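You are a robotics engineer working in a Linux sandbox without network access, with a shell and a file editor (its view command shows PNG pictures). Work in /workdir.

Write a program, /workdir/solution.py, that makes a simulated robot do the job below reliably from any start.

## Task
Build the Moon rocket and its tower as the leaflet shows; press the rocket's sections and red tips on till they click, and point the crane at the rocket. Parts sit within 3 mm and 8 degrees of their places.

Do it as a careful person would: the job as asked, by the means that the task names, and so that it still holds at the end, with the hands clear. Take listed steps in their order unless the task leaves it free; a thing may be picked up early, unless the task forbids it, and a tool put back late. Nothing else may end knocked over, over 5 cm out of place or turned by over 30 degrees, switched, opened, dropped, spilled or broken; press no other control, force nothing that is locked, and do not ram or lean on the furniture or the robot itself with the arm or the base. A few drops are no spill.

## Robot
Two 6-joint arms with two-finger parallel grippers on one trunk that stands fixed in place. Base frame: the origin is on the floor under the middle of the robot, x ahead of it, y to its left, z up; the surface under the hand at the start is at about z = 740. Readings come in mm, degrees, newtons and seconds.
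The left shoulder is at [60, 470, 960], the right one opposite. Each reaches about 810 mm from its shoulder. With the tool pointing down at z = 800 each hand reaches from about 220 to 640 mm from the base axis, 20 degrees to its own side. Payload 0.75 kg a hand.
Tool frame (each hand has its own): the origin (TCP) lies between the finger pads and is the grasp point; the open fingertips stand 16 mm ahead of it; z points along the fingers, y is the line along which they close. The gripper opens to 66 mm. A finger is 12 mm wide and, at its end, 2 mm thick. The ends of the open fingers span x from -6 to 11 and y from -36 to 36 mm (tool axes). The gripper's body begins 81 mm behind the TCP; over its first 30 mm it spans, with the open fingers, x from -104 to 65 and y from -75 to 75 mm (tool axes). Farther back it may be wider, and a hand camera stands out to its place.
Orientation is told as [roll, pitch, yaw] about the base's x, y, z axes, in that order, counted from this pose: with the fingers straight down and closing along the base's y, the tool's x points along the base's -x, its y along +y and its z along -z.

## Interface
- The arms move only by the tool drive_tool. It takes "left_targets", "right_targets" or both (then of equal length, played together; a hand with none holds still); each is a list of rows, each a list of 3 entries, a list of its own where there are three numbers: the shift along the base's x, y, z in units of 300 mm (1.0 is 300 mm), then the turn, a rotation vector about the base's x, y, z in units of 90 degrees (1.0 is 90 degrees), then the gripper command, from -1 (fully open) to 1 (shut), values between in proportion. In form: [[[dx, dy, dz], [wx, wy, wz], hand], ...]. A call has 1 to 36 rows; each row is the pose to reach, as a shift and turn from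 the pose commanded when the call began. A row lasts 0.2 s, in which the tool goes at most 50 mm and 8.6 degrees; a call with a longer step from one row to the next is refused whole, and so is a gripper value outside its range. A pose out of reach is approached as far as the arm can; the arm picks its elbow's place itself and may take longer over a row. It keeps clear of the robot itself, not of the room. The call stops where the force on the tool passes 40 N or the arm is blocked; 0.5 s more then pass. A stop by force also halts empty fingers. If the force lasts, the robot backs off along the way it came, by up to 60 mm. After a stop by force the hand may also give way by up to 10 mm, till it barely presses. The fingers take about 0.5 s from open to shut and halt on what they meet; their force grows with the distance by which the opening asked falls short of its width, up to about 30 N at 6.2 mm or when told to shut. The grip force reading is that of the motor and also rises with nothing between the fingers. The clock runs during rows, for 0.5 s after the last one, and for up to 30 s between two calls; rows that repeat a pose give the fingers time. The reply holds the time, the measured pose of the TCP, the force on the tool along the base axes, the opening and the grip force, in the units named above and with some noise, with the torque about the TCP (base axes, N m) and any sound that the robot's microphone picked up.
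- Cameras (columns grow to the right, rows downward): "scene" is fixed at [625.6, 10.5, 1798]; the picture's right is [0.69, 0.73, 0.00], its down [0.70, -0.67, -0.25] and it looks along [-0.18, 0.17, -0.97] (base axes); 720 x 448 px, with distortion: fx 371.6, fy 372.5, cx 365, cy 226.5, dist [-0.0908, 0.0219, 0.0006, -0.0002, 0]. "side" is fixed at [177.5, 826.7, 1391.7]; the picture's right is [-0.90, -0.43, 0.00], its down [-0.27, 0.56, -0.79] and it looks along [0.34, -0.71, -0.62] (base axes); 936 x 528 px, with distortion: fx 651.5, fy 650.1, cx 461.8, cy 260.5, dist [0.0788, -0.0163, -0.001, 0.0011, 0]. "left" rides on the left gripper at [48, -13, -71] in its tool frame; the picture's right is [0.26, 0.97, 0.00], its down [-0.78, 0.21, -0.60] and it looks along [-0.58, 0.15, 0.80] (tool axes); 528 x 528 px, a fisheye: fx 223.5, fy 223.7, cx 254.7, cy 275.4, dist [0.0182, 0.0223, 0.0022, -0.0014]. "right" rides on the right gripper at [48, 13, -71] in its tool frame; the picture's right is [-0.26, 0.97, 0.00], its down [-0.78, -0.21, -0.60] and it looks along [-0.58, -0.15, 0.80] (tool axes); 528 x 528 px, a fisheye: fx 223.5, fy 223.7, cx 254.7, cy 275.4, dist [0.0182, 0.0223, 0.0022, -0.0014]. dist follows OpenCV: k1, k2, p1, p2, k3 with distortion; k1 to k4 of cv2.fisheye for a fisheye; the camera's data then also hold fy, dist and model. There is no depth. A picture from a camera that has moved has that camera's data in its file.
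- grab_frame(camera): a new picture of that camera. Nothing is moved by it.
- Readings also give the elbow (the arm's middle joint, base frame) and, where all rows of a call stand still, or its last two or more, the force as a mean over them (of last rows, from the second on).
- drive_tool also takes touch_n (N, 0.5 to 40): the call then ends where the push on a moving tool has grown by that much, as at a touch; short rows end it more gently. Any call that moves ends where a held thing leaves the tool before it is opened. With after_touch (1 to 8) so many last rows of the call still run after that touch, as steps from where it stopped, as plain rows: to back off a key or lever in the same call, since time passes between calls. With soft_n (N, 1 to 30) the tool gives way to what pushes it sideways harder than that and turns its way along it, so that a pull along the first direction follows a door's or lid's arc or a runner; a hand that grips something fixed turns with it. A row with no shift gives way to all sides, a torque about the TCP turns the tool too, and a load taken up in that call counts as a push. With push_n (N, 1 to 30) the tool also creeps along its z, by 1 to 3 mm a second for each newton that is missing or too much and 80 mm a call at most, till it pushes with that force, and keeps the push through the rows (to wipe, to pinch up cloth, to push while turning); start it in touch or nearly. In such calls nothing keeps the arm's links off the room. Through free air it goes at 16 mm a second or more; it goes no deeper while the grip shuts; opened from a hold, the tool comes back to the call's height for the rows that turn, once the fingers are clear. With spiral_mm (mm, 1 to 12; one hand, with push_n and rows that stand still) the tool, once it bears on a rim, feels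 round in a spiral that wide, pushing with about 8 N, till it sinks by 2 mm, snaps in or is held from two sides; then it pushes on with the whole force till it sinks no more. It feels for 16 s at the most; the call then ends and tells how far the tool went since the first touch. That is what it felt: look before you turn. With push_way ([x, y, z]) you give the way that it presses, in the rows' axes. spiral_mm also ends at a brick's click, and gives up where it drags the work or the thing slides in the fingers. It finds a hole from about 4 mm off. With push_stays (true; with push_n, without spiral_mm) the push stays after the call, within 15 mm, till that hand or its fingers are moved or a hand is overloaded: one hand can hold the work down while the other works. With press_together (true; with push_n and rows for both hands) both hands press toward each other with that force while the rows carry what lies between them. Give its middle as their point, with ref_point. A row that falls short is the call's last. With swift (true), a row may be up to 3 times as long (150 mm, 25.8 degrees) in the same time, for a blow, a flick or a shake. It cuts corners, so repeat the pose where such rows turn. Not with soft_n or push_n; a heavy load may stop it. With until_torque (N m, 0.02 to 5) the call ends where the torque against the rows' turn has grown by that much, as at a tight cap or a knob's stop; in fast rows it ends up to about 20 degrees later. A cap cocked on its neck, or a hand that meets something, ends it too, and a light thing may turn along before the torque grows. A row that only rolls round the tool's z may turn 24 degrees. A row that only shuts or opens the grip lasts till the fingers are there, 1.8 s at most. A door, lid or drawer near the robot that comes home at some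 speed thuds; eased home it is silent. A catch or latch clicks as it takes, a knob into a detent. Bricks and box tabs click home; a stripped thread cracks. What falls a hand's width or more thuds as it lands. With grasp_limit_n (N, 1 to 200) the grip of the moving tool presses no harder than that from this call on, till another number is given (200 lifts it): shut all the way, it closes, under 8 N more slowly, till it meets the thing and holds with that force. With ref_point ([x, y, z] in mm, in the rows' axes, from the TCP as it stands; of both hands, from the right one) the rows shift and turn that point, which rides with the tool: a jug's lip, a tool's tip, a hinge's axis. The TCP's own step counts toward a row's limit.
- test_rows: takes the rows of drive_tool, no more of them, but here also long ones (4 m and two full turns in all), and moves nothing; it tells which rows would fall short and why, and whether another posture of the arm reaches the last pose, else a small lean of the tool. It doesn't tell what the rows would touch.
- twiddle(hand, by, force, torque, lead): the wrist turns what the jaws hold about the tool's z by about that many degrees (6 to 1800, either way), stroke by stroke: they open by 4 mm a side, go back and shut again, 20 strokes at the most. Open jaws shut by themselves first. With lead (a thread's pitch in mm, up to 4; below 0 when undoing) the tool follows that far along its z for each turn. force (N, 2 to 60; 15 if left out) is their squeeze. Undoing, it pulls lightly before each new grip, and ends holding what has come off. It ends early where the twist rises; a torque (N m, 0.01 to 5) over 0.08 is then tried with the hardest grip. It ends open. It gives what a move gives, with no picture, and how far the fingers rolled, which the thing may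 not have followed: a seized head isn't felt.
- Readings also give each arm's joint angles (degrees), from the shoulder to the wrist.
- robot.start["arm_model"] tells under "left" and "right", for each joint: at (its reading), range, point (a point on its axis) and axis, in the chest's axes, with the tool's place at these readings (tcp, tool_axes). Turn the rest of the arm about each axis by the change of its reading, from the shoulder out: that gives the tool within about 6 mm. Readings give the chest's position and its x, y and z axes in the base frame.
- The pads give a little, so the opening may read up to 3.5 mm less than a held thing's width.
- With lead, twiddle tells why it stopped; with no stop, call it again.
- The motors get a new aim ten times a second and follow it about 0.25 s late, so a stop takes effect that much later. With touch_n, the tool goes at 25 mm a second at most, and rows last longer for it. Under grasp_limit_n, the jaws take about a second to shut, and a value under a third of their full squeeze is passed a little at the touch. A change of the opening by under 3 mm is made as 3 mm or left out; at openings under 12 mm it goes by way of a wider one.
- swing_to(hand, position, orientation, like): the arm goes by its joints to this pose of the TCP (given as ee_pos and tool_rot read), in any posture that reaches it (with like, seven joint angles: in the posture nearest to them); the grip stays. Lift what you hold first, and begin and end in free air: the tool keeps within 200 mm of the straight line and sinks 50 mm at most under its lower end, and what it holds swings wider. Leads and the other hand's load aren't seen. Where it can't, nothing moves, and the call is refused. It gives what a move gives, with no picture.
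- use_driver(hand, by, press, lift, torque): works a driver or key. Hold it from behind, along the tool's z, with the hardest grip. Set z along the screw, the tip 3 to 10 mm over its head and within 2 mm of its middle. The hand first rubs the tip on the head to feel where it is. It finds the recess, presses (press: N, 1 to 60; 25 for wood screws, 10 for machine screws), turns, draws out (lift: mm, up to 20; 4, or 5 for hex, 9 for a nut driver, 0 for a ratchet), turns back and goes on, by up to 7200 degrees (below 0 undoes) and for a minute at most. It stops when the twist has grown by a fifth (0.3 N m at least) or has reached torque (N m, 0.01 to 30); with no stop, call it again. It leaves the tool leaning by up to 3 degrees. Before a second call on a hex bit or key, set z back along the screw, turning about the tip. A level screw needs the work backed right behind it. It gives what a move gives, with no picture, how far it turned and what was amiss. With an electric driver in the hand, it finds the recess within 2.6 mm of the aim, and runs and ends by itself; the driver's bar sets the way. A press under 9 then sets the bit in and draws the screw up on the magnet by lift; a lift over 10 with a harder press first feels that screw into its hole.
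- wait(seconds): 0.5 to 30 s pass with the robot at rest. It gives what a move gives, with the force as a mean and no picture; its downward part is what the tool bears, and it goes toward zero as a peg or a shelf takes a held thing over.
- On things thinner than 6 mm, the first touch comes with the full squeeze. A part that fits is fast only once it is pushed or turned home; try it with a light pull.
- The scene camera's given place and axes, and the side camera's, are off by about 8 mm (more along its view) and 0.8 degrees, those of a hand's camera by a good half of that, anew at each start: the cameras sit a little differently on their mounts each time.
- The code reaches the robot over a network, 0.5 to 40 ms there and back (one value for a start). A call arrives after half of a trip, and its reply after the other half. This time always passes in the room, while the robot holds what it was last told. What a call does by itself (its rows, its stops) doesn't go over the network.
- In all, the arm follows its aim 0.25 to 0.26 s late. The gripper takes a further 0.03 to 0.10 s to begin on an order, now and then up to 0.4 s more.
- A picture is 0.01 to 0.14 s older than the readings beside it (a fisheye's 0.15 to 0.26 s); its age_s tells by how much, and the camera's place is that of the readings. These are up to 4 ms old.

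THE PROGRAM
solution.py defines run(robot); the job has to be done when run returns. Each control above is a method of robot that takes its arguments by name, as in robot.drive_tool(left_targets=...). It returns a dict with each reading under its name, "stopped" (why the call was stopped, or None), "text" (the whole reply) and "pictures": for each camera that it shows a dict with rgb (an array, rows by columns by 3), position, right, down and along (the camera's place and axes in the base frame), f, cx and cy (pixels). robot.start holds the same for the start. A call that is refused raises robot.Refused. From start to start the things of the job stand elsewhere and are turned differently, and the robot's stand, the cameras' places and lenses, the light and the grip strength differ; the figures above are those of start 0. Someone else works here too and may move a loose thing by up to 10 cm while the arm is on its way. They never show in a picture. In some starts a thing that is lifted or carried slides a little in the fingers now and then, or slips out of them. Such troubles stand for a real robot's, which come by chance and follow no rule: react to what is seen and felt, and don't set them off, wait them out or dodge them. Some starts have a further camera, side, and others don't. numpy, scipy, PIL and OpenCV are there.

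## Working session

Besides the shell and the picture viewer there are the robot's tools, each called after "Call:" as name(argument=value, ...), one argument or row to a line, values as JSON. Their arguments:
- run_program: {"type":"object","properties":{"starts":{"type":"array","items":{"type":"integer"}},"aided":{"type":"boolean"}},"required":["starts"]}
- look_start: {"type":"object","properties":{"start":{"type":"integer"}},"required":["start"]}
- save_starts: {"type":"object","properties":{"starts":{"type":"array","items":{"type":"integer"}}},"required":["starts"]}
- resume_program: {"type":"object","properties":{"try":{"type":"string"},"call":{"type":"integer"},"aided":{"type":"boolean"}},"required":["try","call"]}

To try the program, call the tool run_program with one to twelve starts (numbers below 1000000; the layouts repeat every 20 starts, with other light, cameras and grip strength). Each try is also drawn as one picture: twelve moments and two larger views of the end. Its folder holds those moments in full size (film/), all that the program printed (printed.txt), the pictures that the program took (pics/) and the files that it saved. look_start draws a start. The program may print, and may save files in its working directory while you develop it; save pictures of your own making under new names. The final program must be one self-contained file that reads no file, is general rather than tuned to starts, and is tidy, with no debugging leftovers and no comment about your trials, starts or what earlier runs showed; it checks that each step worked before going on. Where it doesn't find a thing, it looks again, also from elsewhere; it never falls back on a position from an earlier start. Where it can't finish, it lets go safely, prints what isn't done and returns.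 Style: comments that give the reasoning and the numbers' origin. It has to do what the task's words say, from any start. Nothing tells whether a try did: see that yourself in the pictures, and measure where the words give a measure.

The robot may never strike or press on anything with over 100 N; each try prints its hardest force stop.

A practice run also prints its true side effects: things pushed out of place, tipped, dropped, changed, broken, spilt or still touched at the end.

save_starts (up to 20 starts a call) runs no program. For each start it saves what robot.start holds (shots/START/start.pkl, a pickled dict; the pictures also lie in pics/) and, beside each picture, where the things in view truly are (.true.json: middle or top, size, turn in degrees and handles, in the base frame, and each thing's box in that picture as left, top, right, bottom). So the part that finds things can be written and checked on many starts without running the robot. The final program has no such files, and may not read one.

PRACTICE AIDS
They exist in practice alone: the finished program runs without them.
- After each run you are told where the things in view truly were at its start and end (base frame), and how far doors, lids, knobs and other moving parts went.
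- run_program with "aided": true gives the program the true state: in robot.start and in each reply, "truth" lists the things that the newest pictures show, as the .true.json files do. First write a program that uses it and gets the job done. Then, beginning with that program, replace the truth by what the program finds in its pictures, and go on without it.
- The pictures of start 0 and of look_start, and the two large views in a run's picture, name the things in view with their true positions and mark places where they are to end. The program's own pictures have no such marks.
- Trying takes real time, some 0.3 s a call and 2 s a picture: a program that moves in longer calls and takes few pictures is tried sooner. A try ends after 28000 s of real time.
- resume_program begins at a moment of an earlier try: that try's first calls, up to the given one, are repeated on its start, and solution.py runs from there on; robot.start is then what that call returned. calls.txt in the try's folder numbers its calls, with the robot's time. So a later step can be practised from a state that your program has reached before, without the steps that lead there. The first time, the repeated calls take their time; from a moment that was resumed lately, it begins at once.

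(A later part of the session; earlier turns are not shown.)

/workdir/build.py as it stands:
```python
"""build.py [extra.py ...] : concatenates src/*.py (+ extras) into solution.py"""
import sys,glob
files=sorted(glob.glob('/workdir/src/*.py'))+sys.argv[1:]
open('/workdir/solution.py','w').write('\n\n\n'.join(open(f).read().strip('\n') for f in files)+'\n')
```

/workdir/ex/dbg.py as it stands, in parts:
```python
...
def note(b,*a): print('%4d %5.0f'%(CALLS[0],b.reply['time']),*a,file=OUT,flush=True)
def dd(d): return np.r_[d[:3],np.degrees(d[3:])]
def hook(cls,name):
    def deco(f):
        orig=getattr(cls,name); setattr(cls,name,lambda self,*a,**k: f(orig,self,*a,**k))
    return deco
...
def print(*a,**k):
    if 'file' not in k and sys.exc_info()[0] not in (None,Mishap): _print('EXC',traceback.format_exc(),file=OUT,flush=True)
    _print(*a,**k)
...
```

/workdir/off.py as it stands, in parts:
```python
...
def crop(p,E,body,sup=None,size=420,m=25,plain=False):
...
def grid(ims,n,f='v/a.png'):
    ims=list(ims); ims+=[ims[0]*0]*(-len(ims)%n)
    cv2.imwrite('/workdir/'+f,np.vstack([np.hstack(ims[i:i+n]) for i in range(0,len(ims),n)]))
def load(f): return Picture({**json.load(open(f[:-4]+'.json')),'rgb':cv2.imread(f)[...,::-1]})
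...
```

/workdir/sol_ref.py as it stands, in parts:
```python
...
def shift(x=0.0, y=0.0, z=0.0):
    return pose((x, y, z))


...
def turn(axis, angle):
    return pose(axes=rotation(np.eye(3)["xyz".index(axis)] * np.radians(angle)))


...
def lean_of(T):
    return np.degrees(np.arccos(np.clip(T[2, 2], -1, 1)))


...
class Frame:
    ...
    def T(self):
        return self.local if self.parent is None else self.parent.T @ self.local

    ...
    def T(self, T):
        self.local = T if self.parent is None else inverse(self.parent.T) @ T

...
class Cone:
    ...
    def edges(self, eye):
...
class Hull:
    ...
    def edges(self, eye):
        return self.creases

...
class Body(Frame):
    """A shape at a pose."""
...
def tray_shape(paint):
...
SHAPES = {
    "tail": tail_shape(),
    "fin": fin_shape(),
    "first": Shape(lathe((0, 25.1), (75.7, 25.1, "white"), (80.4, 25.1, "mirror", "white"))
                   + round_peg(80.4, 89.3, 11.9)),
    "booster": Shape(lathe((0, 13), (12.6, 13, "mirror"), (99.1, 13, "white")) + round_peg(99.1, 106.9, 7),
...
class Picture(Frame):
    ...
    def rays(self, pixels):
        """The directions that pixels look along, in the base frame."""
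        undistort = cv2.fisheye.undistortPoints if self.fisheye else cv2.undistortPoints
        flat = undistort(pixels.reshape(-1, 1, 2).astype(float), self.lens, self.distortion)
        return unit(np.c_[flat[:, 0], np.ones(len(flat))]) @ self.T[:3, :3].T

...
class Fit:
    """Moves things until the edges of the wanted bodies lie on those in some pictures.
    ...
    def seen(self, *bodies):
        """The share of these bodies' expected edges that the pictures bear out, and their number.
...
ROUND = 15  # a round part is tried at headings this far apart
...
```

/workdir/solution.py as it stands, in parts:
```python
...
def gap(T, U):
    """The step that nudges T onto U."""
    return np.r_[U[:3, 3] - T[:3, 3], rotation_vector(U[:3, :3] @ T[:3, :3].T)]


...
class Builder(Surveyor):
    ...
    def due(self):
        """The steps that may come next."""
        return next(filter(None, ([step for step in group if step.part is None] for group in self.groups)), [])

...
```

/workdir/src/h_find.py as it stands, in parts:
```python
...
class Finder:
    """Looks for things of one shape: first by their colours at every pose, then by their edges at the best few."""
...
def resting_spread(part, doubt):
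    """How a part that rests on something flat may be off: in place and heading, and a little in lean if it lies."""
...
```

```bash
cd /workdir; cat src/h_find.py; grep -n -A14 -E "^def (lies|resting_spread|spread_about|spread|lean_of)" src/a_geom.py src/b_solids.py src/f_rig.py src/e_arm.py
```

```text
# ------------------------------------------------------------------ finding things

HUE_PLANE = np.array([(1, -1, 0) / np.sqrt(2), (1, 1, -2) / np.sqrt(6)]).T  # the two directions across grey


class Evidence:
    """For every other pixel of a picture: how much better each paint explains it than the ground there does."""

    def __init__(self, picture, grounds, others, former=()):
        """grounds are what things stand on, and former such grounds as have been moved a little."""
        self.picture, self.eye = picture, picture.T[:3, 3]
        colour = cv2.resize(picture.rgb, None, fx=0.5, fy=0.5, interpolation=cv2.INTER_AREA)
        self.size = colour.shape[:2]
        pixels = lattice((0.5, 0.5), picture.rgb.shape[1::-1], 2)
        self.rays = picture.rays(pixels)
        self.depth, index, _, self.paint = cast(grounds, self.eye, self.rays)
        self.paint[index < 0] = PAINT["wood"]
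        # The hand is modelled only roughly, so a wide border round it is left out.
        hand = (cast(picture.fingers, self.eye, self.rays)[1] >= 0).reshape(self.size).astype(np.uint8)
        self.valid = picture.shows(pixels) & (cv2.dilate(hand, np.ones((9, 9))).ravel() == 0)
        self.explain(others)
        self.colour, spots = colour.reshape(-1, 3), (self.eye + self.depth[:, None] * self.rays)[:, :2]
        near = self.valid & np.all((spots > WORK_AREA[0]) & (spots < WORK_AREA[1]), axis=1)
        near &= cast(former, self.eye, self.rays)[1] < 0
        # A ground also explains whatever has its own commonest colour, however much glare has changed that.
        own = {paint: self.commonest(paint, near & (self.paint == paint))
               for paint in np.flatnonzero(np.bincount(self.paint[near]) > 500)}
        # The light's tint is read off the wood, on which it shows half as strongly again; the trays glare too much.
        tint = 0.7 * own.get(PAINT["wood"], np.zeros(3))
        exposure = np.median((np.log(self.colour + 6) - PAINT_LOG[self.paint])[near]) if own else 0
        # What neither of two paints explains says nothing for either of them, hence the floor.
        likelihood = np.maximum([self.judge(paint, tint - tint.mean() + exposure) for paint in range(len(PAINTS))], -1)
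        for paint, offset in own.items():
            likelihood[paint] = np.maximum(likelihood[paint], self.judge(paint, offset))
        ground = likelihood[self.paint, np.arange(len(self.paint))]
        self.gain = np.clip((likelihood - ground) / 3, -1, 1).astype(np.float16)
        # The room's floor is as pale as the parts, so only what lies between pixels of plain ground is looked at.
        plain = self.valid & (ground > 0) & (self.gain[PAINT["white"]] < 0.3) & (norm(spots) < 1300)
        plain = cv2.erode(plain.reshape(self.size).astype(np.uint8), np.ones((3, 3))).ravel() > 0
        for *outwards, offset in ConvexHull(spots[plain]).equations if plain.sum() > 500 else ():
            self.valid &= spots @ outwards + offset < 10

    def misses(self, paint, offset=0):
        """How the log colours differ from a paint's. A channel near its limit may in truth be up to 40 % higher."""
        misses = np.log(self.colour + 6) - PAINT_LOG[paint] - offset
        return np.minimum(misses + np.clip((self.colour - 225) / 30, 0, 1) / 3, misses.max(1, keepdims=True))

    def commonest(self, paint, where):
        """The peak among a ground's misses. It is sought from the colourful side, as the room's floor is pale."""
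        misses = self.misses(paint)[where]
        strength = misses @ HUE_PLANE @ (PAINT_LOG[paint] @ HUE_PLANE)
        peak = np.median(misses[strength >= np.median(strength)], 0)
        for _ in range(8):
            weight = np.exp(-(norm((misses - peak) @ HUE_PLANE) / 0.065) ** 2 - ((misses - peak).mean(1) / 0.5) ** 2)
            peak = peak + weight @ (misses - peak) / (weight.sum() + 1)
        return peak

    def judge(self, paint, offset):
        """A paint's log likelihood. Its hue may be bleached, or tinted by the ground; shade may darken it."""
        slack, miss = PAINT_SLACK[paint], self.misses(paint, offset)
        own = 0.2 * np.sqrt(slack) * PAINT_LOG[paint] @ HUE_PLANE
        tint = 0.12 * slack * (PAINT_LOG @ HUE_PLANE)[self.paint]
        x, y = (miss @ HUE_PLANE - tint * (slack > 1.3)).T
        noise, brighter = (0.04 + 2 / (self.colour.mean(1) + 6)) ** 2, miss.mean(1)
        a, b, c = (own[i] * own[j] + tint[:, i] * tint[:, j] + noise * (i == j) for i, j in ((0, 0), (0, 1), (1, 1)))
        return -0.5 * ((c * x * x - 2 * b * x * y + a * y * y) / (a * c - b * b) + np.log(a * c - b * b)
                       + (brighter / np.where(brighter > 0, 0.25 * slack, 0.6)) ** 2)

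    def explain(self, bodies):
        """Leaves out the pixels of things that are known, since a glaring top would pass for a white part."""
        depth, index, _, _ = cast(bodies, self.eye, self.rays)
        self.valid &= (index < 0) | (depth > self.depth)

    def weigh(self, points, paints, normals=None):
        """The gains at points, and the pixels that a square millimetre there covers (none where it is hidden)."""
        distance = norm(self.eye - points)
        sight = (self.eye - points) / distance[..., None]
        cell = np.clip(self.picture.project(points) / 2, 0, np.array(self.size[::-1]) - 1).astype(int)
        at = cell[..., 1] * self.size[1] + cell[..., 0]
        gain, facing = self.gain[paints, at], 1
        if normals is not None:
            facing = np.maximum((sight * normals).sum(-1), 0)
            # Metal that mirrors the line of sight downwards shows the ground, and so tells nothing.
            gain = gain * ((paints != PAINT["mirror"]) | (2 * facing * normals[..., 2] > sight[..., 2]))
        visible = (distance < self.depth[at] + 12) & self.valid[at]
        return gain, facing * (self.picture.focal / distance) ** 2 * visible


class Finder:
    """Looks for things of one shape: first by their colours at every pose, then by their edges at the best few."""

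    def __init__(self, name, shape, headings, period=None):
        self.name, self.shape, self.random = name, shape, np.random.default_rng(0)
        # Lines drawn at random meet a surface evenly, so their entry points are a fair sample of it.
        body, hits = Body(name, shape, shift(z=TABLE_Z + 40 * shape.radius) @ shift(*-shape.middle)), []
        for way in unit(self.random.normal(size=(80, 3))):
            eye = apply(body.T, shape.middle) + 20 * shape.radius * way
            across = unit(np.cross(way, self.random.normal(size=(30, 3)))) * np.sqrt(self.random.random((30, 1)))
            rays = unit(across / 20 - way)
            depth, index, normal, paint = cast([body], eye, rays)
            hits += list(np.c_[apply(inverse(body.T), eye + depth[:, None] * rays), normal, paint][index >= 0])
        hits = self.random.permutation(hits)[:400]
        self.points, self.normals, self.paints = hits[:, :3], hits[:, 3:6], hits[:, 6].astype(int)
        grid = self.random.uniform(shape.low, shape.high, (4000, 3))
        self.centre = grid[shape.distance(grid) < 0].mean(0)
        self.headings, self.rests = headings, self.toppled(period) if period else []

    def toppled(self, period):
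        """The other ways to rest on a floor: those where tipping by 10 degrees either way would lift the centre.

        What falls over doesn't end up balanced with its centre much higher than it could be."""
        corners = np.vstack([solid.corners for solid in self.shape.solids]) - self.centre
        angles, rests = np.arange(0, 360, 2), []
        for axis in "yx" if period == 360 else "y":
            heights = np.array([-apply(turn(axis, angle), corners)[:, 2].min() for angle in angles])
            lowest = np.min([np.roll(heights, k) for k in range(-5, 6)], axis=0)
            for angle, height in zip(angles[heights == lowest], heights[heights == lowest]):
                if 0 < angle < (360 if period == 360 else 181) and (axis, angle) != ("x", 180):
                    rests.append((height, shift(z=height) @ turn(axis, angle) @ shift(*-self.centre)))
        return [rest for height, rest in rests if height < 1.6 * min(height for height, _ in rests)]

    def weigh(self, views, poses, count=None):
        """The gains and weights (pose x surface point) in one view after another."""
        axes = np.swapaxes(poses[:, :3, :3], 1, 2)
        points, normals = self.points[:count] @ axes + poses[:, None, :3, 3], self.normals[:count] @ axes
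        return (view.weigh(points, self.paints[:count], normals) for view in views)

    def scores(self, views, poses, count=None):
        return np.concatenate([sum(gain * weight for gain, weight in self.weigh(views, batch, count)).mean(1)
                               for batch in np.array_split(poses, 1 + len(poses) // 200)])

    def candidates(self, views, spots, rests, headings):
        """Scores and poses for a centre over any of the spots (x, y, floor): a few turns at each of the best places."""
        poses, paints = [], np.flatnonzero(np.bincount(self.paints) > len(self.paints) / 8)
        for rest in rests:
            weighed = [view.weigh(spots + (0, 0, apply(rest, self.centre)[2]), paints[:, None]) for view in views]
            promise = sum(gain.max(0) * weight for gain, weight in weighed)
            turned = np.array([turn("z", angle) @ rest for angle in headings])
            poses += [shift(*spot) @ turned for spot in spots[np.argsort(-promise)[:800 // len(rests)]]]
        poses = np.concatenate(poses)
        poses, found = poses[np.argsort(-self.scores(views, poses, 50))], []
        for _ in range(4):
            centres = poses[:, :2, :3] @ self.centre + poses[:, :2, 3]
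            here = norm(centres - centres[:1]) < 0.8 * self.shape.radius
            rivals, poses = poses[here][:400], poses[~here]
            rivals = rivals[np.argsort(-self.scores(views, rivals))] if len(rivals) else rivals
            for _ in range(4):
                if len(rivals):
                    found.append(self.polish(views, rivals[0]))
                    cos = ((rivals[:, :3, :3] * rivals[0, :3, :3]).sum((1, 2)) - 1) / 2
                    rivals = rivals[cos < np.cos(np.radians(20))]
        return found

    def polish(self, views, T):
        for size in 0.1 * self.shape.radius * np.array([1, 0.5, 0.25]):
            middle = shift(*apply(T, self.centre))
            steps = self.random.normal(size=(40, 3)) * (size, size, 40 * size / self.shape.radius)
            steps[0] = 0
            poses = np.array([middle @ upright(x, y, 0, yaw) @ inverse(middle) @ T for x, y, yaw in steps])
            scores = self.scores(views, poses)
            T = poses[scores.argmax()]
        return scores.max(), T

    def verify(self, views, T, others):
        """Fits a candidate to the four clearest views of it; returns it, and the share of its edges borne out."""
        body, clearness = Body(self.name, self.shape, T), [weight.sum() for _, weight in self.weigh(views, T[None])]
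        pictures = [views[k].picture for k in np.argsort(clearness)[-4:]]
        # Colours place a thing to about a tenth of its size, which for the leaflet is many pixels.
        free = {body: resting_spread(body, 4 + 0.05 * self.shape.radius)}
        reach, guesses = ((26, 9, 3), 1500) if self.shape.radius > 200 else ((16, 5, 3), 400)
        share, count = Fit(pictures, others + [body], [body], free, reach=reach, guesses=guesses).seen(body)
        return body, share * count / (count + 10)

    def apart(self, body, others):
        """Whether a find isn't inside another thing."""
        core = apply(body.T, (self.points[:40] + self.centre) / 2)
        return all((other.distance(core) < 0.5).mean() < 0.4 for other in others)

    def find(self, views, spots, others, hints=()):
        """The likeliest thing (or None), and the share of its edges borne out. hints are poses to try in any case."""
        best, top = (0.0, None, 0.0), None
        # Most things stand, so that is tried first and gets the benefit of the doubt.
        standing, lying = ([shift(*-self.centre[:2])], self.headings, 0.08), (self.rests, range(0, 360, ROUND), 0)
        for rests, headings, bonus in standing, lying:
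            found = self.candidates(views, spots, rests, headings) if rests and best[2] < 0.8 else []
            for score, T in sorted((each for each in found if each[0] > 0), key=lambda each: -each[0]):
                # The merit counts the colours' evidence and the edges'; a true thing shows 90 % of its edges at most.
                merit = bonus + 0.5 * np.log(score / (top or score))
                if merit + 0.9 > best[0]:
                    body, share = self.verify(views, T, others)
                    if self.apart(body, others):
                        best, top = max(best, (merit + share, body, share), key=lambda result: result[0]), top or score
        hinted = [self.verify(views, T, others) for T in hints]
        return max([best[1:]] + [find for find in hinted if self.apart(find[0], others)], key=lambda find: find[1])


def resting_spread(part, doubt):
    """How a part that rests on something flat may be off: in place and heading, and a little in lean if it lies."""
    middle = part.T @ shift(*part.shape.middle)
    lean, heading = 1.5 * doubt if lies(part) else 0, doubt * min(80 / part.shape.radius, 2.5)
    free = spread_about(shift(*middle[:3, 3]), part.T, doubt, doubt, 0.1 * lean, lean, lean, heading)
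    if part.name == "fin" and not lean:  # its holder lets it lean by some 10 degrees either way
        free = np.c_[free, spread_about(part.T, part.T, 0, 0, 0, 2 * doubt)]
    return free
src/a_geom.py:87:def lean_of(T):
src/a_geom.py-88-    return np.degrees(np.arccos(np.clip(T[2, 2], -1, 1)))
src/a_geom.py-89-
src/a_geom.py-90-
src/a_geom.py:91:def lies(body):
src/a_geom.py-92-    return lean_of(body.T) > 30
src/a_geom.py-93-
src/a_geom.py-94-
src/a_geom.py-95-def wrap(angle, period=360.0):
src/a_geom.py-96-    return (angle + period / 2) % period - period / 2
src/a_geom.py-97-
src/a_geom.py-98-
src/a_geom.py:99:def spread(x=0.0, y=0.0, z=0.0, roll=0.0, pitch=0.0, yaw=0.0):
src/a_geom.py-100-    """Standard deviations (mm, degrees) as a matrix whose columns are the free steps of a pose."""
src/a_geom.py-101-    sigma = np.r_[x, y, z, np.radians([roll, pitch, yaw])]
src/a_geom.py-102-    return np.diag(sigma)[:, sigma > 0]
src/a_geom.py-103-
src/a_geom.py-104-
src/a_geom.py:105:def spread_about(pivot, T, *sigmas):
src/a_geom.py-106-    """The spread of a pose T that may shift along and turn about the axes of another pose."""
src/a_geom.py-107-    steps = np.kron(np.eye(2), pivot[:3, :3]) @ spread(*sigmas)
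src/a_geom.py-108-    steps[:3] += np.cross(steps[3:].T, T[:3, 3] - pivot[:3, 3]).T
src/a_geom.py-109-    return steps
src/a_geom.py-110-
src/a_geom.py-111-
src/a_geom.py-112-class Frame:
src/a_geom.py-113-    """Something with a pose T, which may ride on a parent."""
src/a_geom.py-114-
src/a_geom.py-115-    def __init__(self, T, parent=None):
src/a_geom.py-116-        self.parent = parent
src/a_geom.py-117-        self.T = T
src/a_geom.py-118-
src/a_geom.py-119-    @property
```

```bash
cd /workdir; cat src/f_rig.py; cat off.py; cat src/b_solids.py | sed -n 1,184p
```

```text
# ------------------------------------------------------------------ the robot and what it knows

class Rig:
    """Both arms and the things on the table, kept in step with the pictures.

    One covariance covers the errors of both arms and the places of the landmarks (pad and trays),
    so that every picture of a landmark also calibrates the arm that took it."""

    # mm along the arm and across it. Along, it is as stiff as 4 N/mm and its friction holds back up to about 10 N.
    # Across, it is ten times softer, and the waist's play alone takes up 2 mm or more.
    TRIM = np.array([3.5, 5.5])

    def __init__(self, robot):
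        self.robot, self.reply, self.cut_short = robot, robot.start, False
        self.arms = [Arm(hand, robot.start) for hand in ("left", "right")]
        self.sounds = []
        self.begin_with([])

    def take_command(self, arm):
        """Rows count from the commanded pose, which no reading tells; a swing to a pose just above makes it known."""
        place, angles = np.add(self.reply[arm.hand + "_ee_pos"], (0, 0, 15)), list(self.reply[arm.hand + "_tool_rot"])
        with contextlib.suppress(self.robot.Refused):  # the guess at the command is good to some mm, so it will do
            self.reply = self.robot.swing_to(hand=arm.hand, position=list(place), orientation=angles,
                                             like=list(self.reply[arm.hand + "_joint angles"]))
            arm.read(self.reply)
            arm.take_over(tool_pose(place, angles), sure=True)

    def begin_with(self, landmarks):
        """Starts afresh from landmarks that were seen from afar, and may all be up to 25 mm off the same way."""
        self.things, self.landmarks, size = list(landmarks), landmarks, len(Arm.DOUBT)
        self.states = {arm: k * size + np.arange(size) for k, arm in enumerate(self.arms)}
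        self.states.update({body: 2 * size + 3 * k + np.arange(3) for k, body in enumerate(landmarks)})
        self.covariance = np.diag(np.r_[Arm.DOUBT, Arm.DOUBT, np.zeros(3 * len(landmarks))] ** 2)
        self.covariance[2 * size:, 2 * size:] = np.kron(np.ones((len(landmarks),) * 2), np.diag([12, 12, 0]) ** 2)
        for body in landmarks:
            self.loosen(body, 5)

    def loosen(self, landmark, doubt):
        """Allows for a landmark having shifted by doubt (mm), and turned by as much at 150 mm from its middle."""
        self.covariance[self.states[landmark], self.states[landmark]] += np.square([doubt, doubt, doubt / 150])

    def forget(self, arm, way):
        """The remainder of an arm's error is another one after a way (mm) of 150 or so.

        The other errors are let to wander a little too, or many pictures from one place would make them too sure."""
        states, kept = self.states[arm][Arm.REMAINDER], np.exp(-(way / 150) ** 2)
        arm.error[Arm.REMAINDER] *= kept
        arm.bias *= 0.5 + kept / 2
        self.covariance[states] *= kept
        self.covariance[:, states] *= kept
        self.covariance[states, states] += (1.02 - kept ** 2) * Arm.DOUBT[Arm.REMAINDER] ** 2
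        self.covariance[self.states[arm], self.states[arm]] += (0.004 * Arm.DOUBT) ** 2

    def shoot(self, arm):
        picture = Picture(self.robot.grab_frame(camera=arm.hand)["pictures"][arm.hand])
        arm.locate(picture.read @ inverse(arm.given_mount))
        return arm.mounted(picture)

    def fit(self, picture, wanted, free=None, reach=(6, 3), guesses=0):
        """Fits the arms, the landmarks and the free things to a picture; accept() or undo() must follow."""
        root = np.linalg.cholesky(self.covariance)
        linked = {arm: arm.sensitivity() @ root[self.states[arm]] for arm in self.arms}
        linked.update({body: np.eye(6)[:, [0, 1, 5]] @ root[self.states[body]] for body in self.landmarks})
        return Fit([picture], self.things, wanted, free or {}, linked, reach, guesses)

    def accept(self, fit):
        root, size = np.linalg.cholesky(self.covariance), len(self.covariance)
        self.covariance = root @ np.linalg.inv(fit.information)[:size, :size] @ root.T
        for arm in self.arms:
            arm.error += root[self.states[arm]] @ fit.x[:size]
            arm.locate()

    def drive(self, arm, poses, rest=0, **options):
        """Commands poses, in as many calls as it takes; a stop ends them."""
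        poses, start = poses + poses[-1:] * rest, arm.T
        for first in range(0, len(poses), 36):
            batch = poses[first:first + 36]
            self.reply = self.robot.drive_tool(**{arm.hand + "_targets": [arm.row(T) for T in batch]}, **options)
            arm.command = batch[-1]
            self.sounds += [line for line in self.reply["text"].splitlines() if line.startswith("heard")]
            self.cut_short = bool(self.reply["stopped"]) or "out of reach" in self.reply["text"]
            if self.cut_short:
                break
        for each in self.arms:
            each.read(self.reply)
        if self.cut_short:  # the robot then holds the hand where it is, by a command that can only be guessed
            arm.take_over(arm.chain.frames(arm.q + arm.lead(arm.q, 0))[2], sure=False)
        step = gap(start, arm.T)
        self.forget(arm, norm(step[:3]) + 200 * norm(step[3:]))
        arm.locate()

    def follow(self, arm, path, rest=1, free=True, **options):
        """Runs through joint angles. A way that ends in free air tells how far the command must lead the joints."""
        self.drive(arm, arm.commands(path), rest, **options)
        if free and not self.cut_short:
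            # Most of what one move misses by is chance, so only a part of it is learned.
            arm.bias += 0.45 * (arm.chain.angles(arm.command) - arm.q - arm.lead(arm.q, arm.slack) - arm.bias)

    def move(self, arm, goal, stride=20, rest=1, free=True, **options):
        self.follow(arm, arm.line(arm.T, goal, stride), rest, free, **options)

    def grip(self, arm, opening, force=200):
        arm.opening = opening
        self.drive(arm, [arm.command], 2, grasp_limit_n=force)

    def bear(self, arm, line, force):
        """Commands the hand onto the upright through a pose, at its present height, pushing down with a force (N)."""
        q = arm.angles(shift(0, 0, arm.T[2, 3] - line[2, 3]) @ line)
        steps = np.linspace(arm.chain.angles(arm.command), q + arm.lead(q, 0) + force * arm.yielding(), 4)[1:]
        self.drive(arm, [arm.chain.frames(step)[2] for step in steps], 1)

    def press(self, arm, line, most, done):
        """Pushes down along the upright through a pose, harder and harder up to most (N) or until done(), and lets up.

        As the push changes, the joints' friction lets the hand stray by some mm, and the stack leans with it.
        A click then jerks the stack and unlatches a joint below, so each stray is made up for before the next step."""
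        trim, force, axes = np.zeros(2), 0, rotation((0, 0, arm.q[0]))[:2, :2]

        def push():
            self.bear(arm, shift(*axes @ trim) @ line, force)
            stray = (arm.T - line)[:2, 3] @ axes
            trim[:] = np.clip(trim - 0.8 * stray, -self.TRIM, self.TRIM)
            return norm(stray)

        # The robot would stop at a reading of 40 N.
        while force < most and not done() and norm(arm.force) < 34:
            force += 4
            for _ in range(3):
                if push() < 0.7 or done():
                    break
        while force > 0:
            trim *= max(force - 8, 0) / force
            force = max(force - 8, 0)
            push()

    def stir(self, arm, centre, radius, force):
        """Takes the tool out from a pose, round it and back while it bears down, for a part to drop into its hole."""
        angles = np.radians(np.arange(0, 481, 24))
        radii = radius * np.minimum(np.minimum(angles, angles[::-1]) / np.radians(72), 1)
        path = arm.angles(np.array([shift(r * np.cos(a), r * np.sin(a)) @ centre for a, r in zip(angles, radii)]))
        self.drive(arm, arm.commands(path, force), 1)
from lib import *
def loadlog(run): return pickle.load(open(f'/workdir/runs/{run}/log.pkl','rb'))
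def pic(l): p=Picture(l['pic']); p.T=l['T']; return p
def rect(p,T,x0,x1,z0,z1,s=5,face=True,gamma=.7,grid=10,y=0,plan=False):
    """picture on the plane through T's z axis that faces the camera (or its xz plane)"""
    if face: e=apply(inverse(T),p.T[:3,3]); T=T@turn('z',bearing(e)+90)
    X,Z=np.meshgrid(np.arange(x0,x1,1/s),np.arange(z1,z0,-1/s))
    uv=p.project(apply(T,np.stack([X,Z,X*0+y] if plan else [X,X*0+y,Z],-1))).astype(np.float32)
    im=cv2.remap(p.rgb[...,::-1],uv[...,0],uv[...,1],cv2.INTER_CUBIC); im=(255*np.clip(im/255,0,1)**gamma).astype(np.uint8)
    for x in range(-(-x0//grid)*grid,x1,grid):
        u=int((x-x0)*s); cv2.putText(im,str(x),(u-8,10),0,.35,(0,255,255))
        for z in range(-(-z0//grid)*grid,z1,grid): cv2.drawMarker(im,(u,int((z1-z)*s)),(255,255,0),0,4)
    for z in range(-(-z0//grid)*grid,z1,grid): cv2.putText(im,str(z),(0,int((z1-z)*s)+3),0,.35,(0,255,255))
    return im
import json
def loadrun(run):
    """log entries with their pictures (matched by the camera's position, in order)"""
    L=pickle.load(open(f'/workdir/runs/{run}/log.pkl','rb'))
    J=[(f,json.load(open(f))) for f in sorted(glob.glob(f'/workdir/runs/{run}/pics/*.json'),key=lambda f:int(f.split('/')[-1].split('_')[0])) if not f.endswith('true.json')]
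    J=[(f,j) for f,j in J if 'position' in j and ('left' in f.split('/')[-1] or 'right' in f.split('/')[-1])]; k=0
    for l in L:
        for i in list(range(k,len(J)))+list(range(k)):
            if norm(np.array(J[i][1]['position'])-l['pic']['position'])<.06: l['file']=J[i][0][:-5]+'.png'; k=i; break
        else: l['file']=None
    return L
def getpic(l):
    p=Picture({**l['pic'],'rgb':cv2.imread(l['file'])[...,::-1]}); p.T=l['T']; return p
def shape_of(n): return SHAPES[n] if n in SHAPES else pad_shape() if n=='pad' else tray_shape(n.split()[0])
def scene_of(l):
    B=[Body(n,shape_of(n),T) for n,T,h in l['bodies']]
    F=[Body('finger',s,l['tool']@shift(0,side*l['width']/2,0)) for side in (-1,1) for s in finger_shapes(side)]
    return B,F
def at(L,call): return min(L,key=lambda l:abs(l['call']-call))
def crop(p,E,body,sup=None,size=420,m=25,plain=False):
    px=p.project(apply(body.T,np.vstack([s.corners for s in body.shape.solids]))); c=(px.min(0)+px.max(0))/2; r=int((px.max(0)-px.min(0)).max()/2+m)
    x0,y0=int(np.clip(c[0]-r,0,max(0,528-2*r))),int(np.clip(c[1]-r,0,max(0,528-2*r))); s=size/(2*r)
    im=cv2.resize((255*(p.rgb[y0:y0+2*r,x0:x0+2*r,::-1]/255)**.8).astype(np.uint8),(size,size),interpolation=cv2.INTER_CUBIC)
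    if E is not None and not plain:
        E.place()
        for i,(u,v) in enumerate(E.pixels):
            col=(255,255,0) if sup is None else ((0,255,0) if sup[i]>.15 else (255,0,255))
            if E.weight[i]<1: col=tuple(c*.6 for c in col)
            cv2.circle(im,(int((u-x0+.5)*s*16-8),int((v-y0+.5)*s*16-8)),20,col,-1,cv2.LINE_AA,4)
    return im
def grid(ims,n,f='v/a.png'):
    ims=list(ims); ims+=[ims[0]*0]*(-len(ims)%n)
    cv2.imwrite('/workdir/'+f,np.vstack([np.hstack(ims[i:i+n]) for i in range(0,len(ims),n)]))
def load(f): return Picture({**json.load(open(f[:-4]+'.json')),'rgb':cv2.imread(f)[...,::-1]})
def gmap(v,n):
    g=v.gain[PAINT[n]].reshape(v.size); return (np.dstack([np.maximum(-g,0)*.6,np.maximum(g,0),np.maximum(g,0)])*255).astype(np.uint8)
def show(L,call,names=None,size=528):
    l=at(L,call); p=getpic(l); B,F=scene_of(l); p.fingers=F
    W=[b for b in B if names is None or any(b.name.startswith(n) for n in names)]
    E=Edges(p,B,W); sup=agreement(E.search(3),np.zeros(len(E.owner)),0.7)[1]
    im=overlay(p,E,sup,s=size/528) if size!=528 else overlay(p,E,sup,s=1)
    cv2.putText(im,str(l['call']),(4,14),0,.5,(0,255,255)); return im
def showc(L,call,name,near=None,size=380,m=25,plain=False,also=()):
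    l=at(L,call); p=getpic(l); B,F=scene_of(l); p.fingers=F
    C=[b for b in B if b.name==name]; b=min(C,key=lambda b:norm(b.T[:2,3]-(l['tool'][:2,3] if near is None else near)))
    E=Edges(p,B,[b]+[x for x in B if x.name in also]); sup=agreement(E.search(3),np.zeros(len(E.owner)),0.7)[1] if len(E.owner) else None
    im=crop(p,E,b,sup,size,m,plain); cv2.putText(im,str(l['call']),(4,14),0,.5,(0,255,255)); return im
# ------------------------------------------------------------------ solids
# Things are modelled as convex solids. Rays cast at them tell which edges a
# camera sees and what colours lie on both sides of each edge.

# Typical colours (RGB) in the pictures, and how far a picture may differ from them: red plastic is
# glossy, bare metal mirrors its surroundings, and past the table anything may be behind an edge.
PAINTS = {
    "wood": (215, 183, 138, 1.3), "green": (110, 145, 112, 1), "blue": (92, 122, 165, 1),
    "grey": (152, 155, 152, 1), "slate": (92, 91, 88, 1.3), "white": (220, 216, 195, 1),
    "black": (45, 44, 42, 2), "red": (165, 62, 46, 2), "orange": (200, 112, 50, 1.5),
    "yellow": (220, 188, 72, 1.3), "steel": (190, 190, 185, 1.5), "mirror": (120, 120, 115, 3),
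    "hand": (32, 29, 24, 1.5), "slot": (60, 65, 60, 2), "lattice": (110, 52, 46, 2),
    "unknown": (170, 160, 145, 3),
}
PAINT = {name: index for index, name in enumerate(PAINTS)}
PAINT_LOG = np.log(np.array([paint[:3] for paint in PAINTS.values()]) + 6)
PAINT_SLACK = np.array([paint[3] for paint in PAINTS.values()], float)
# Highlights bleach a strong colour, so the stronger a hue is the more it varies.
HUE_SLACK = 0.1 * PAINT_SLACK + 0.45 * norm(PAINT_LOG - PAINT_LOG.mean(1, keepdims=True))
STEP, DARK_LINE, YELLOW_LINE = range(3)


def segment(a, b, spacing=1.5):
    """Points along a straight edge, with their tangents."""
    a, b = np.asarray(a, float), np.asarray(b, float)
    count = max(1, int(round(norm(b - a) / spacing)))
    along = (np.arange(count)[:, None] + 0.5) / count
    return a + along * (b - a), np.tile(unit(b - a), (count, 1))


def circle(x, y, z, radius, spacing=1.5):
    count = max(12, 4 * int(round(radius * np.pi / 2 / spacing)))
    angle = (np.arange(count) + 0.5) * 2 * np.pi / count
    cos, sin = np.cos(angle), np.sin(angle)
    return np.c_[x + radius * cos, y + radius * sin, z + 0 * cos], np.c_[-sin, cos, 0 * cos]


class Cone:
    """An upright cylinder or cone frustum."""

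    def __init__(self, z0, z1, r0, r1, paint, top=None, x=0.0, y=0.0):
        self.z0, self.z1, self.r0, self.r1 = z0, z1, r0, r1
        self.slope = (r1 - r0) / (z1 - z0)
        self.axis = np.array([x, y, 0.0])
        self.paint, self.top = PAINT[paint], PAINT[top or paint]
        self.creases = [circle(x, y, z0, r0), circle(x, y, z1, r1)]
        self.corners = np.vstack([points for points, _ in self.creases])

    def edges(self, eye):
        x, y, z = eye - self.axis
        cos = (self.r0 + self.slope * (z - self.z0)) / (np.hypot(x, y) + 1e-9)
        if abs(cos) >= 1:
            return self.creases
        angles = np.arctan2(y, x) + np.array([-1, 1]) * np.arccos(cos)
        return self.creases + [
            segment(self.axis + (self.r0 * c, self.r0 * s, self.z0), self.axis + (self.r1 * c, self.r1 * s, self.z1))
            for c, s in zip(np.cos(angles), np.sin(angles))]

    def hit(self, eye, rays):
        """Distance (inf for a miss), surface normal and paint where each ray enters."""
        eye = eye - self.axis
        dz = np.where(abs(rays[:, 2]) < 1e-9, 1e-9, rays[:, 2])
        ends = np.sort(np.c_[(self.z0 - eye[2]) / dz, (self.z1 - eye[2]) / dz])
        radius, growth = self.r0 + self.slope * (eye[2] - self.z0), self.slope * dz
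        a = rays[:, 0] ** 2 + rays[:, 1] ** 2 - growth ** 2 + 1e-12
        b = rays[:, :2] @ eye[:2] - radius * growth
        square = b * b - a * (eye[:2] @ eye[:2] - radius ** 2)
        root = np.sqrt(np.maximum(square, 0))
        # A ray steeper than the wall (a < 0) crosses it only once.
        enter = np.where((a > 0) | (growth > 0), (-b - root) / a, -np.inf)
        leave = np.where((a > 0) | (growth < 0), (-b + root) / a, np.inf)
        flat = ends[:, 0] > enter
        depth = np.maximum(enter, ends[:, 0])
        normal = np.c_[unit(eye[:2] + depth[:, None] * rays[:, :2]), np.full(len(rays), -self.slope)]
        normal = np.where(flat[:, None], np.outer(-np.sign(dz), (0, 0, 1)), unit(normal))
        met = (square > 0) & (depth > 0) & (depth < np.minimum(leave, ends[:, 1]))
        return np.where(met, depth, np.inf), normal, np.where(flat, self.top, self.paint)

    def distance(self, points):
        """A lower bound of the distance from the solid; negative inside."""
        z = points[:, 2]
        wall = norm(points[:, :2] - self.axis[:2]) - self.r0 - self.slope * (np.clip(z, self.z0, self.z1) - self.z0)
        return np.maximum(wall / np.hypot(1, self.slope), np.maximum(self.z0 - z, z - self.z1))


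class Hull:
    """The convex hull of some corners."""

    def __init__(self, corners, paint, top=None):
        self.corners = np.array(corners, float)
        hull = ConvexHull(self.corners)
        self.planes = hull.equations[np.unique(hull.equations.round(5), axis=0, return_index=True)[1]]
        self.paints = np.where(self.planes[:, 2] > 0.7, PAINT[top or paint], PAINT[paint])
        creases = {tuple(sorted(np.delete(face, k)))
                   for i, face in enumerate(hull.simplices) for k, j in enumerate(hull.neighbors[i])
                   if hull.equations[i, :3] @ hull.equations[j, :3] < 0.999}
        self.creases = [segment(*self.corners[list(pair)]) for pair in sorted(creases)]

    def edges(self, eye):
        return self.creases

    def hit(self, eye, rays):
        height = self.planes[:, :3] @ eye + self.planes[:, 3]
        rate = rays @ self.planes[:, :3].T + 1e-12
        cross = -height / rate
        enter = np.where(rate < 0, cross, -np.inf)
        face, depth = enter.argmax(1), enter.max(1)
        met = (depth > 0) & (depth < np.where(rate > 0, cross, np.inf).min(1))
        return np.where(met, depth, np.inf), self.planes[face, :3], self.paints[face]

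    def distance(self, points):
        return (points @ self.planes[:, :3].T + self.planes[:, 3]).max(1)


def box(x0, x1, y0, y1, z0, z1, paint, top=None, yaw=0.0):
    return Hull(apply(turn("z", yaw), list(itertools.product((x0, x1), (y0, y1), (z0, z1)))), paint, top)


def lathe(*rings):
    """Cones through rings (z, radius, paint of the wall below this ring[, paint of its top])."""
    return [Cone(low[0], high[0], low[1], high[1], *high[2:])
            for low, high in zip(rings, rings[1:]) if high[0] > low[0]]


class Shape:
    """Solids, and painted lines on them as (points, tangents, kind).

    Of a rounded shape only the outline counts, since its own creases show no sharp edges.
    doubt is how far (mm) an edge of the true thing may seem to lie from the model's."""

    def __init__(self, solids, lines=(), rounded=False, doubt=0.1):
        self.solids, self.lines, self.rounded, self.doubt = solids, list(lines), rounded, doubt
        corners = np.vstack([solid.corners for solid in solids])
        self.low, self.high = corners.min(0), corners.max(0)
        self.middle = (self.low + self.high) / 2
        self.radius, self.radius_xy = norm(corners - self.middle).max(), norm(corners[:, :2]).max()

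    def distance(self, points):
        return np.min([solid.distance(points) for solid in self.solids], axis=0)

    def skin(self, spacing):
        """Points that cover the surface, about spacing apart."""
        found = []
        for solid in self.solids:
            ranges = zip(solid.corners.min(0), solid.corners.max(0))
            ticks = [np.linspace(a, b, 2 + int((b - a) / spacing)) for a, b in ranges]
            grid = np.array(list(itertools.product(*ticks)))
            depth = solid.distance(grid)
            found.append(grid[(depth < 0.01) & (depth > -0.7 * spacing)])
            found += [points[::int(spacing / 1.5)] for points, _ in solid.creases]
        found = np.vstack(found)
        return found[np.unique(np.round(found * 1.5 / spacing), axis=0, return_index=True)[1]]


class Body(Frame):
    """A shape at a pose."""

    def __init__(self, name, shape, T, parent=None):
        super().__init__(T, parent)
        self.name, self.shape = name, shape

    def distance(self, points):
        return self.shape.distance(apply(inverse(self.T), points))


def cast(bodies, eye, rays):
    """For each ray the first thing met: distance, body index (-1: the table or beyond), normal, paint."""
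    table = np.where(rays[:, 2] < -1e-3, (TABLE_Z - eye[2]) / np.minimum(rays[:, 2], -1e-3), 1e4)
    depth, index = table + 2, np.full(len(rays), -1)
    normal = np.tile((0.0, 0.0, 1.0), (len(rays), 1))
    paint = np.where(table < 450, PAINT["wood"], PAINT["unknown"])
    for i, body in enumerate(bodies):
        T = body.T
        local_eye, axes, middle = apply(inverse(T), eye), T[:3, :3], apply(T, body.shape.middle) - eye
        near = np.flatnonzero(middle @ middle - np.maximum(rays @ middle, 0) ** 2 < body.shape.radius ** 2)
        local_rays = rays[near] @ axes
        for solid in body.shape.solids if len(near) else ():
            d, n, p = solid.hit(local_eye, local_rays)
            first = d < depth[near]
            at = near[first]
            depth[at], index[at], normal[at], paint[at] = d[first], i, n[first] @ axes.T, p[first]
    return depth, index, normal, paint
```

Call:
save_starts(
  starts=[350012],
)

```text
shots/350012: start.pkl, pics/000_scene.true.json, pics/000_right.true.json, pics/000_left.true.json, pics/000_side.true.json
```

```bash
cd /workdir; export OMP_NUM_THREADS=1; cat lib.py | head -20; cat > t1.py <<'EOF'
from off import *
F=Finder('tip',SHAPES['tip'],range(0,ROUND,ROUND),ROUND)
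print('rests',[(round(lean_of(r)),r[:3,3].round(1)) for r in F.rests],F.centre)
ims=[]
for n,px in ((416,(277,204)),(458,(229,247)),(460,(243,249)),(462,(255,261))):
    p=load(f'runs/054_start350012/pics/{n}_left.png')
    r=p.rays(np.array([px],float))[0]; c=p.T[:3,3]+r*(757-p.T[2,3])/r[2]
    tray=Body('green tray',tray_shape('green'),shift(c[0],c[1],740))
    res=[]
    for name,rest,H in [('stand',shift(*-F.centre[:2]),[0])]+[('lie%d'%lean_of(x),x,range(0,360,30)) for x in F.rests]:
        for h in H:
            b=Body('tip',SHAPES['tip'],shift(c[0],c[1],744)@turn('z',h)@rest)
            f=Fit([p],[tray,b],[b],{b:resting_spread(b,3)},reach=(17,4),guesses=600)
            res.append((f.seen(b)[0],f.seen(b)[1],name,h,b,f))
    print(n,c.round(),*['%s@%d %.2f/%d lean %.0f |'%(x[2],x[3],x[0],x[1],lean_of(x[4].T)) for x in res[:1]+sorted(res[1:],key=lambda x:-x[0])[:5]])
    for x in res[:1]+sorted(res[1:],key=lambda x:-x[0])[:2]: ims.append(crop(p,x[5].edges[0],x[4],x[5].support,300,12))
grid(ims,6)
EOF
python t1.py
```

```text
import glob,pickle,sys,time
for _f in sorted(glob.glob('/workdir/src/*.py')): exec(compile(open(_f).read(),_f,'exec'))
np.set_printoptions(precision=2,suppress=True,linewidth=200)
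from mont import mont,zoom
def overlay(pic,edges,support=None,s=2,box=None,gamma=.8):
    x0,y0,x1,y1=box or (0,0,pic.rgb.shape[1],pic.rgb.shape[0])
    x0,y0=max(0,int(x0)),max(0,int(y0)); x1,y1=int(x1),int(y1)
    im=zoom(pic.rgb[...,::-1].astype(np.uint8),(x0,y0,x1,y1),s,gamma,0)
    edges.place()
    for i,(u,v) in enumerate(edges.pixels):
        col=(255,255,0) if support is None else ((0,255,0) if support[i]>.15 else (255,0,255))
        if edges.weight[i]<1: col=tuple(c*.6 for c in col)
        cv2.circle(im,(int((u-x0+.5)*s*16-8),int((v-y0+.5)*s*16-8)),int(14 if s<3 else 18),col,-1,cv2.LINE_AA,4)
    return im
rests [(102, array([-12.2,  -0.2,  14.9]))] [ 0.13  0.19 12.54]
416 [442. 384. 757.] stand@0 0.73/95 lean 0 | lie102@330 0.97/91 lean 101 | lie102@120 0.56/63 lean 104 | lie102@0 0.54/79 lean 116 | lie102@300 0.53/94 lean 109 | lie102@210 0.52/65 lean 124 |
458 [440. 383. 757.] stand@0 0.57/106 lean 0 | lie102@0 0.99/78 lean 104 | lie102@330 0.98/59 lean 94 | lie102@300 0.84/85 lean 104 | lie102@120 0.57/94 lean 116 | lie102@210 0.52/69 lean 103 |
460 [440. 384. 757.] stand@0 0.45/97 lean 0 | lie102@330 0.96/72 lean 97 | lie102@0 0.91/92 lean 109 | lie102@300 0.81/98 lean 104 | lie102@120 0.61/108 lean 121 | lie102@180 0.58/69 lean 107 |
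462 [441. 384. 757.] stand@0 0.40/102 lean 0 | lie102@330 0.98/105 lean 102 | lie102@300 0.90/94 lean 102 | lie102@0 0.89/122 lean 106 | lie102@90 0.56/131 lean 120 | lie102@120 0.54/112 lean 107 |
```

View /workdir/v/a.png

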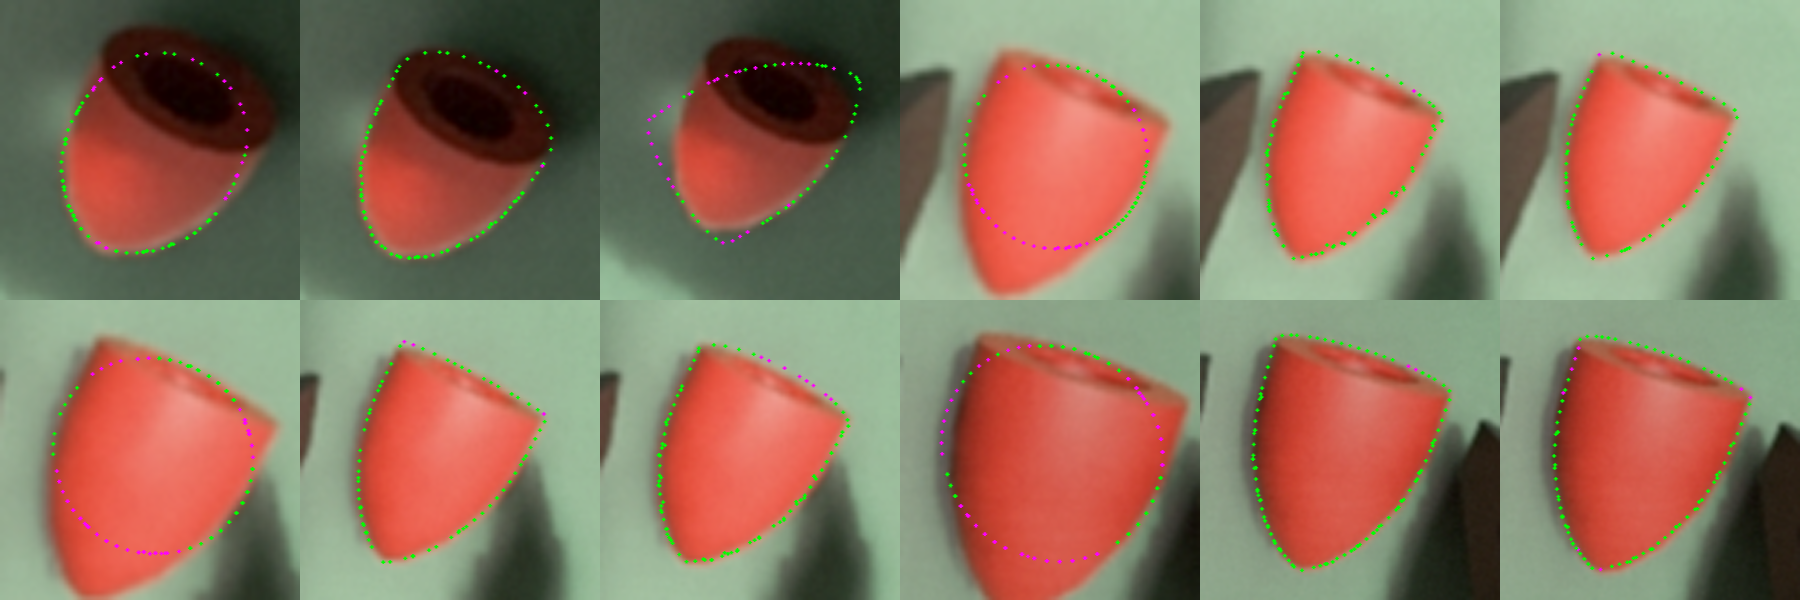

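```bash
cd /workdir; cp solution.py old/solution_054.py; cat > ex/stop.py <<'EOF'
@hook(Builder,'advance')
def _(orig,b,steps,chance):
    if steps[0].name=='ring': b.ROUNDS=0; return
    orig(b,steps,chance)
@hook(Builder,'audit')
def _(orig,b):
    if b.due() and b.due()[0].name in('tip','ring'): b.ROUNDS=0
    orig(b)
@hook(Builder,'recognise')
def _(orig,b,arm,part):
    T=part.T
    try: orig(b,arm,part)
    finally: note(b,'  recognised',part.name,T[:3,3],'z-axis',T[:3,2]*100,'->',part.T[:3,3],part.T[:3,2]*100,'turned',dd(gap(T,part.T))[3:])
@hook(Builder,'inspect')
def _(orig,b,arm,*a):
    L=arm.held.local; P=arm.held
    try: return orig(b,arm,*a)
    finally: note(b,'  inspected',P.name,L[:3,3],L[:3,2]*100,'->',P.local[:3,3],P.local[:3,2]*100)
EOF
python build.py ex/dbg.py ex/stop.py
```

```text
(no output)
```

Call:
run_program(
  starts=[350012],
)

```text
start 350012: the program ran to its end; ended at 560 s after 309 calls; force stops 0; side effects: none; picture: runs/056_start350012/film.png
truly, at the start (base frame, mm): launch pad middle [410.0, 101.0, 758.0], turned -172.0 degrees; tail section middle [387.0, 457.0, 765.0], turned -87.0 degrees; red tail fin middle [280.0, 441.0, 761.0], turned -87.0 degrees; red tail fin middle [284.0, 346.0, 761.0], turned -87.0 degrees; red tail fin middle [322.0, 443.0, 761.0], turned -87.0 degrees; red tail fin middle [326.0, 348.0, 761.0], turned -87.0 degrees; strap-on booster middle [486.0, 387.0, 797.0], turned -87.0 degrees; tower section middle [485.0, -180.0, 800.0], turned -90.0 degrees; strap-on booster middle [488.0, 327.0, 797.0], turned -87.0 degrees; tower section middle [485.0, -240.0, 800.0], turned -90.0 degrees; yellow crane middle [385.0, -202.0, 759.0], turned -90.0 degrees; first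 stage middle [479.0, 461.0, 788.0], turned -87.0 degrees; black interstage ring middle [298.0, -103.0, 756.0], turned -90.0 degrees; second stage middle [482.0, -103.0, 776.0], turned -90.0 degrees; third stage middle [390.0, -95.0, 767.0], turned -90.0 degrees; silver capsule middle [298.0, -177.0, 761.0], turned -90.0 degrees
truly, at the end (base frame, mm): launch pad middle [410.0, 101.0, 758.0], turned -172.0 degrees; tail section middle [370.0, 96.0, 783.0], turned -127.0 degrees; red tail fin middle [338.0, 121.0, 779.0], turned 143.0 degrees; red tail fin middle [346.0, 63.0, 779.0], turned -126.0 degrees; red tail fin middle [395.0, 129.0, 779.0], turned 54.0 degrees; red tail fin middle [403.0, 71.0, 779.0], turned -37.0 degrees; strap-on booster middle [415.0, 102.0, 815.0], turned -87.0 degrees; tower section middle [485.0, -180.0, 800.0], turned -90.0 degrees; strap-on booster middle [327.0, 90.0, 815.0], turned -68.0 degrees; tower section middle [485.0, -240.0, 800.0], turned -90.0 degrees; yellow crane middle [385.0, -202.0, 759.0], turned -90.0 degrees; first stage middle [370.0, 96.0, 841.0], turned -138.0 degrees; black interstage ring middle [298.0, -103.0, 756.0], turned -90.0 degrees; second stage middle [482.0, -103.0, 776.0], turned -90.0 degrees; third stage middle [390.0, -95.0, 767.0], turned -90.0 degrees; silver capsule middle [298.0, -177.0, 761.0], turned -90.0 degrees
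Trying again: something near the booster has been moved.
Giving up: one step has failed too often.
Not done: black ring, second stage, third stage, capsule, escape tower, lower tower section, upper tower section, crane
```

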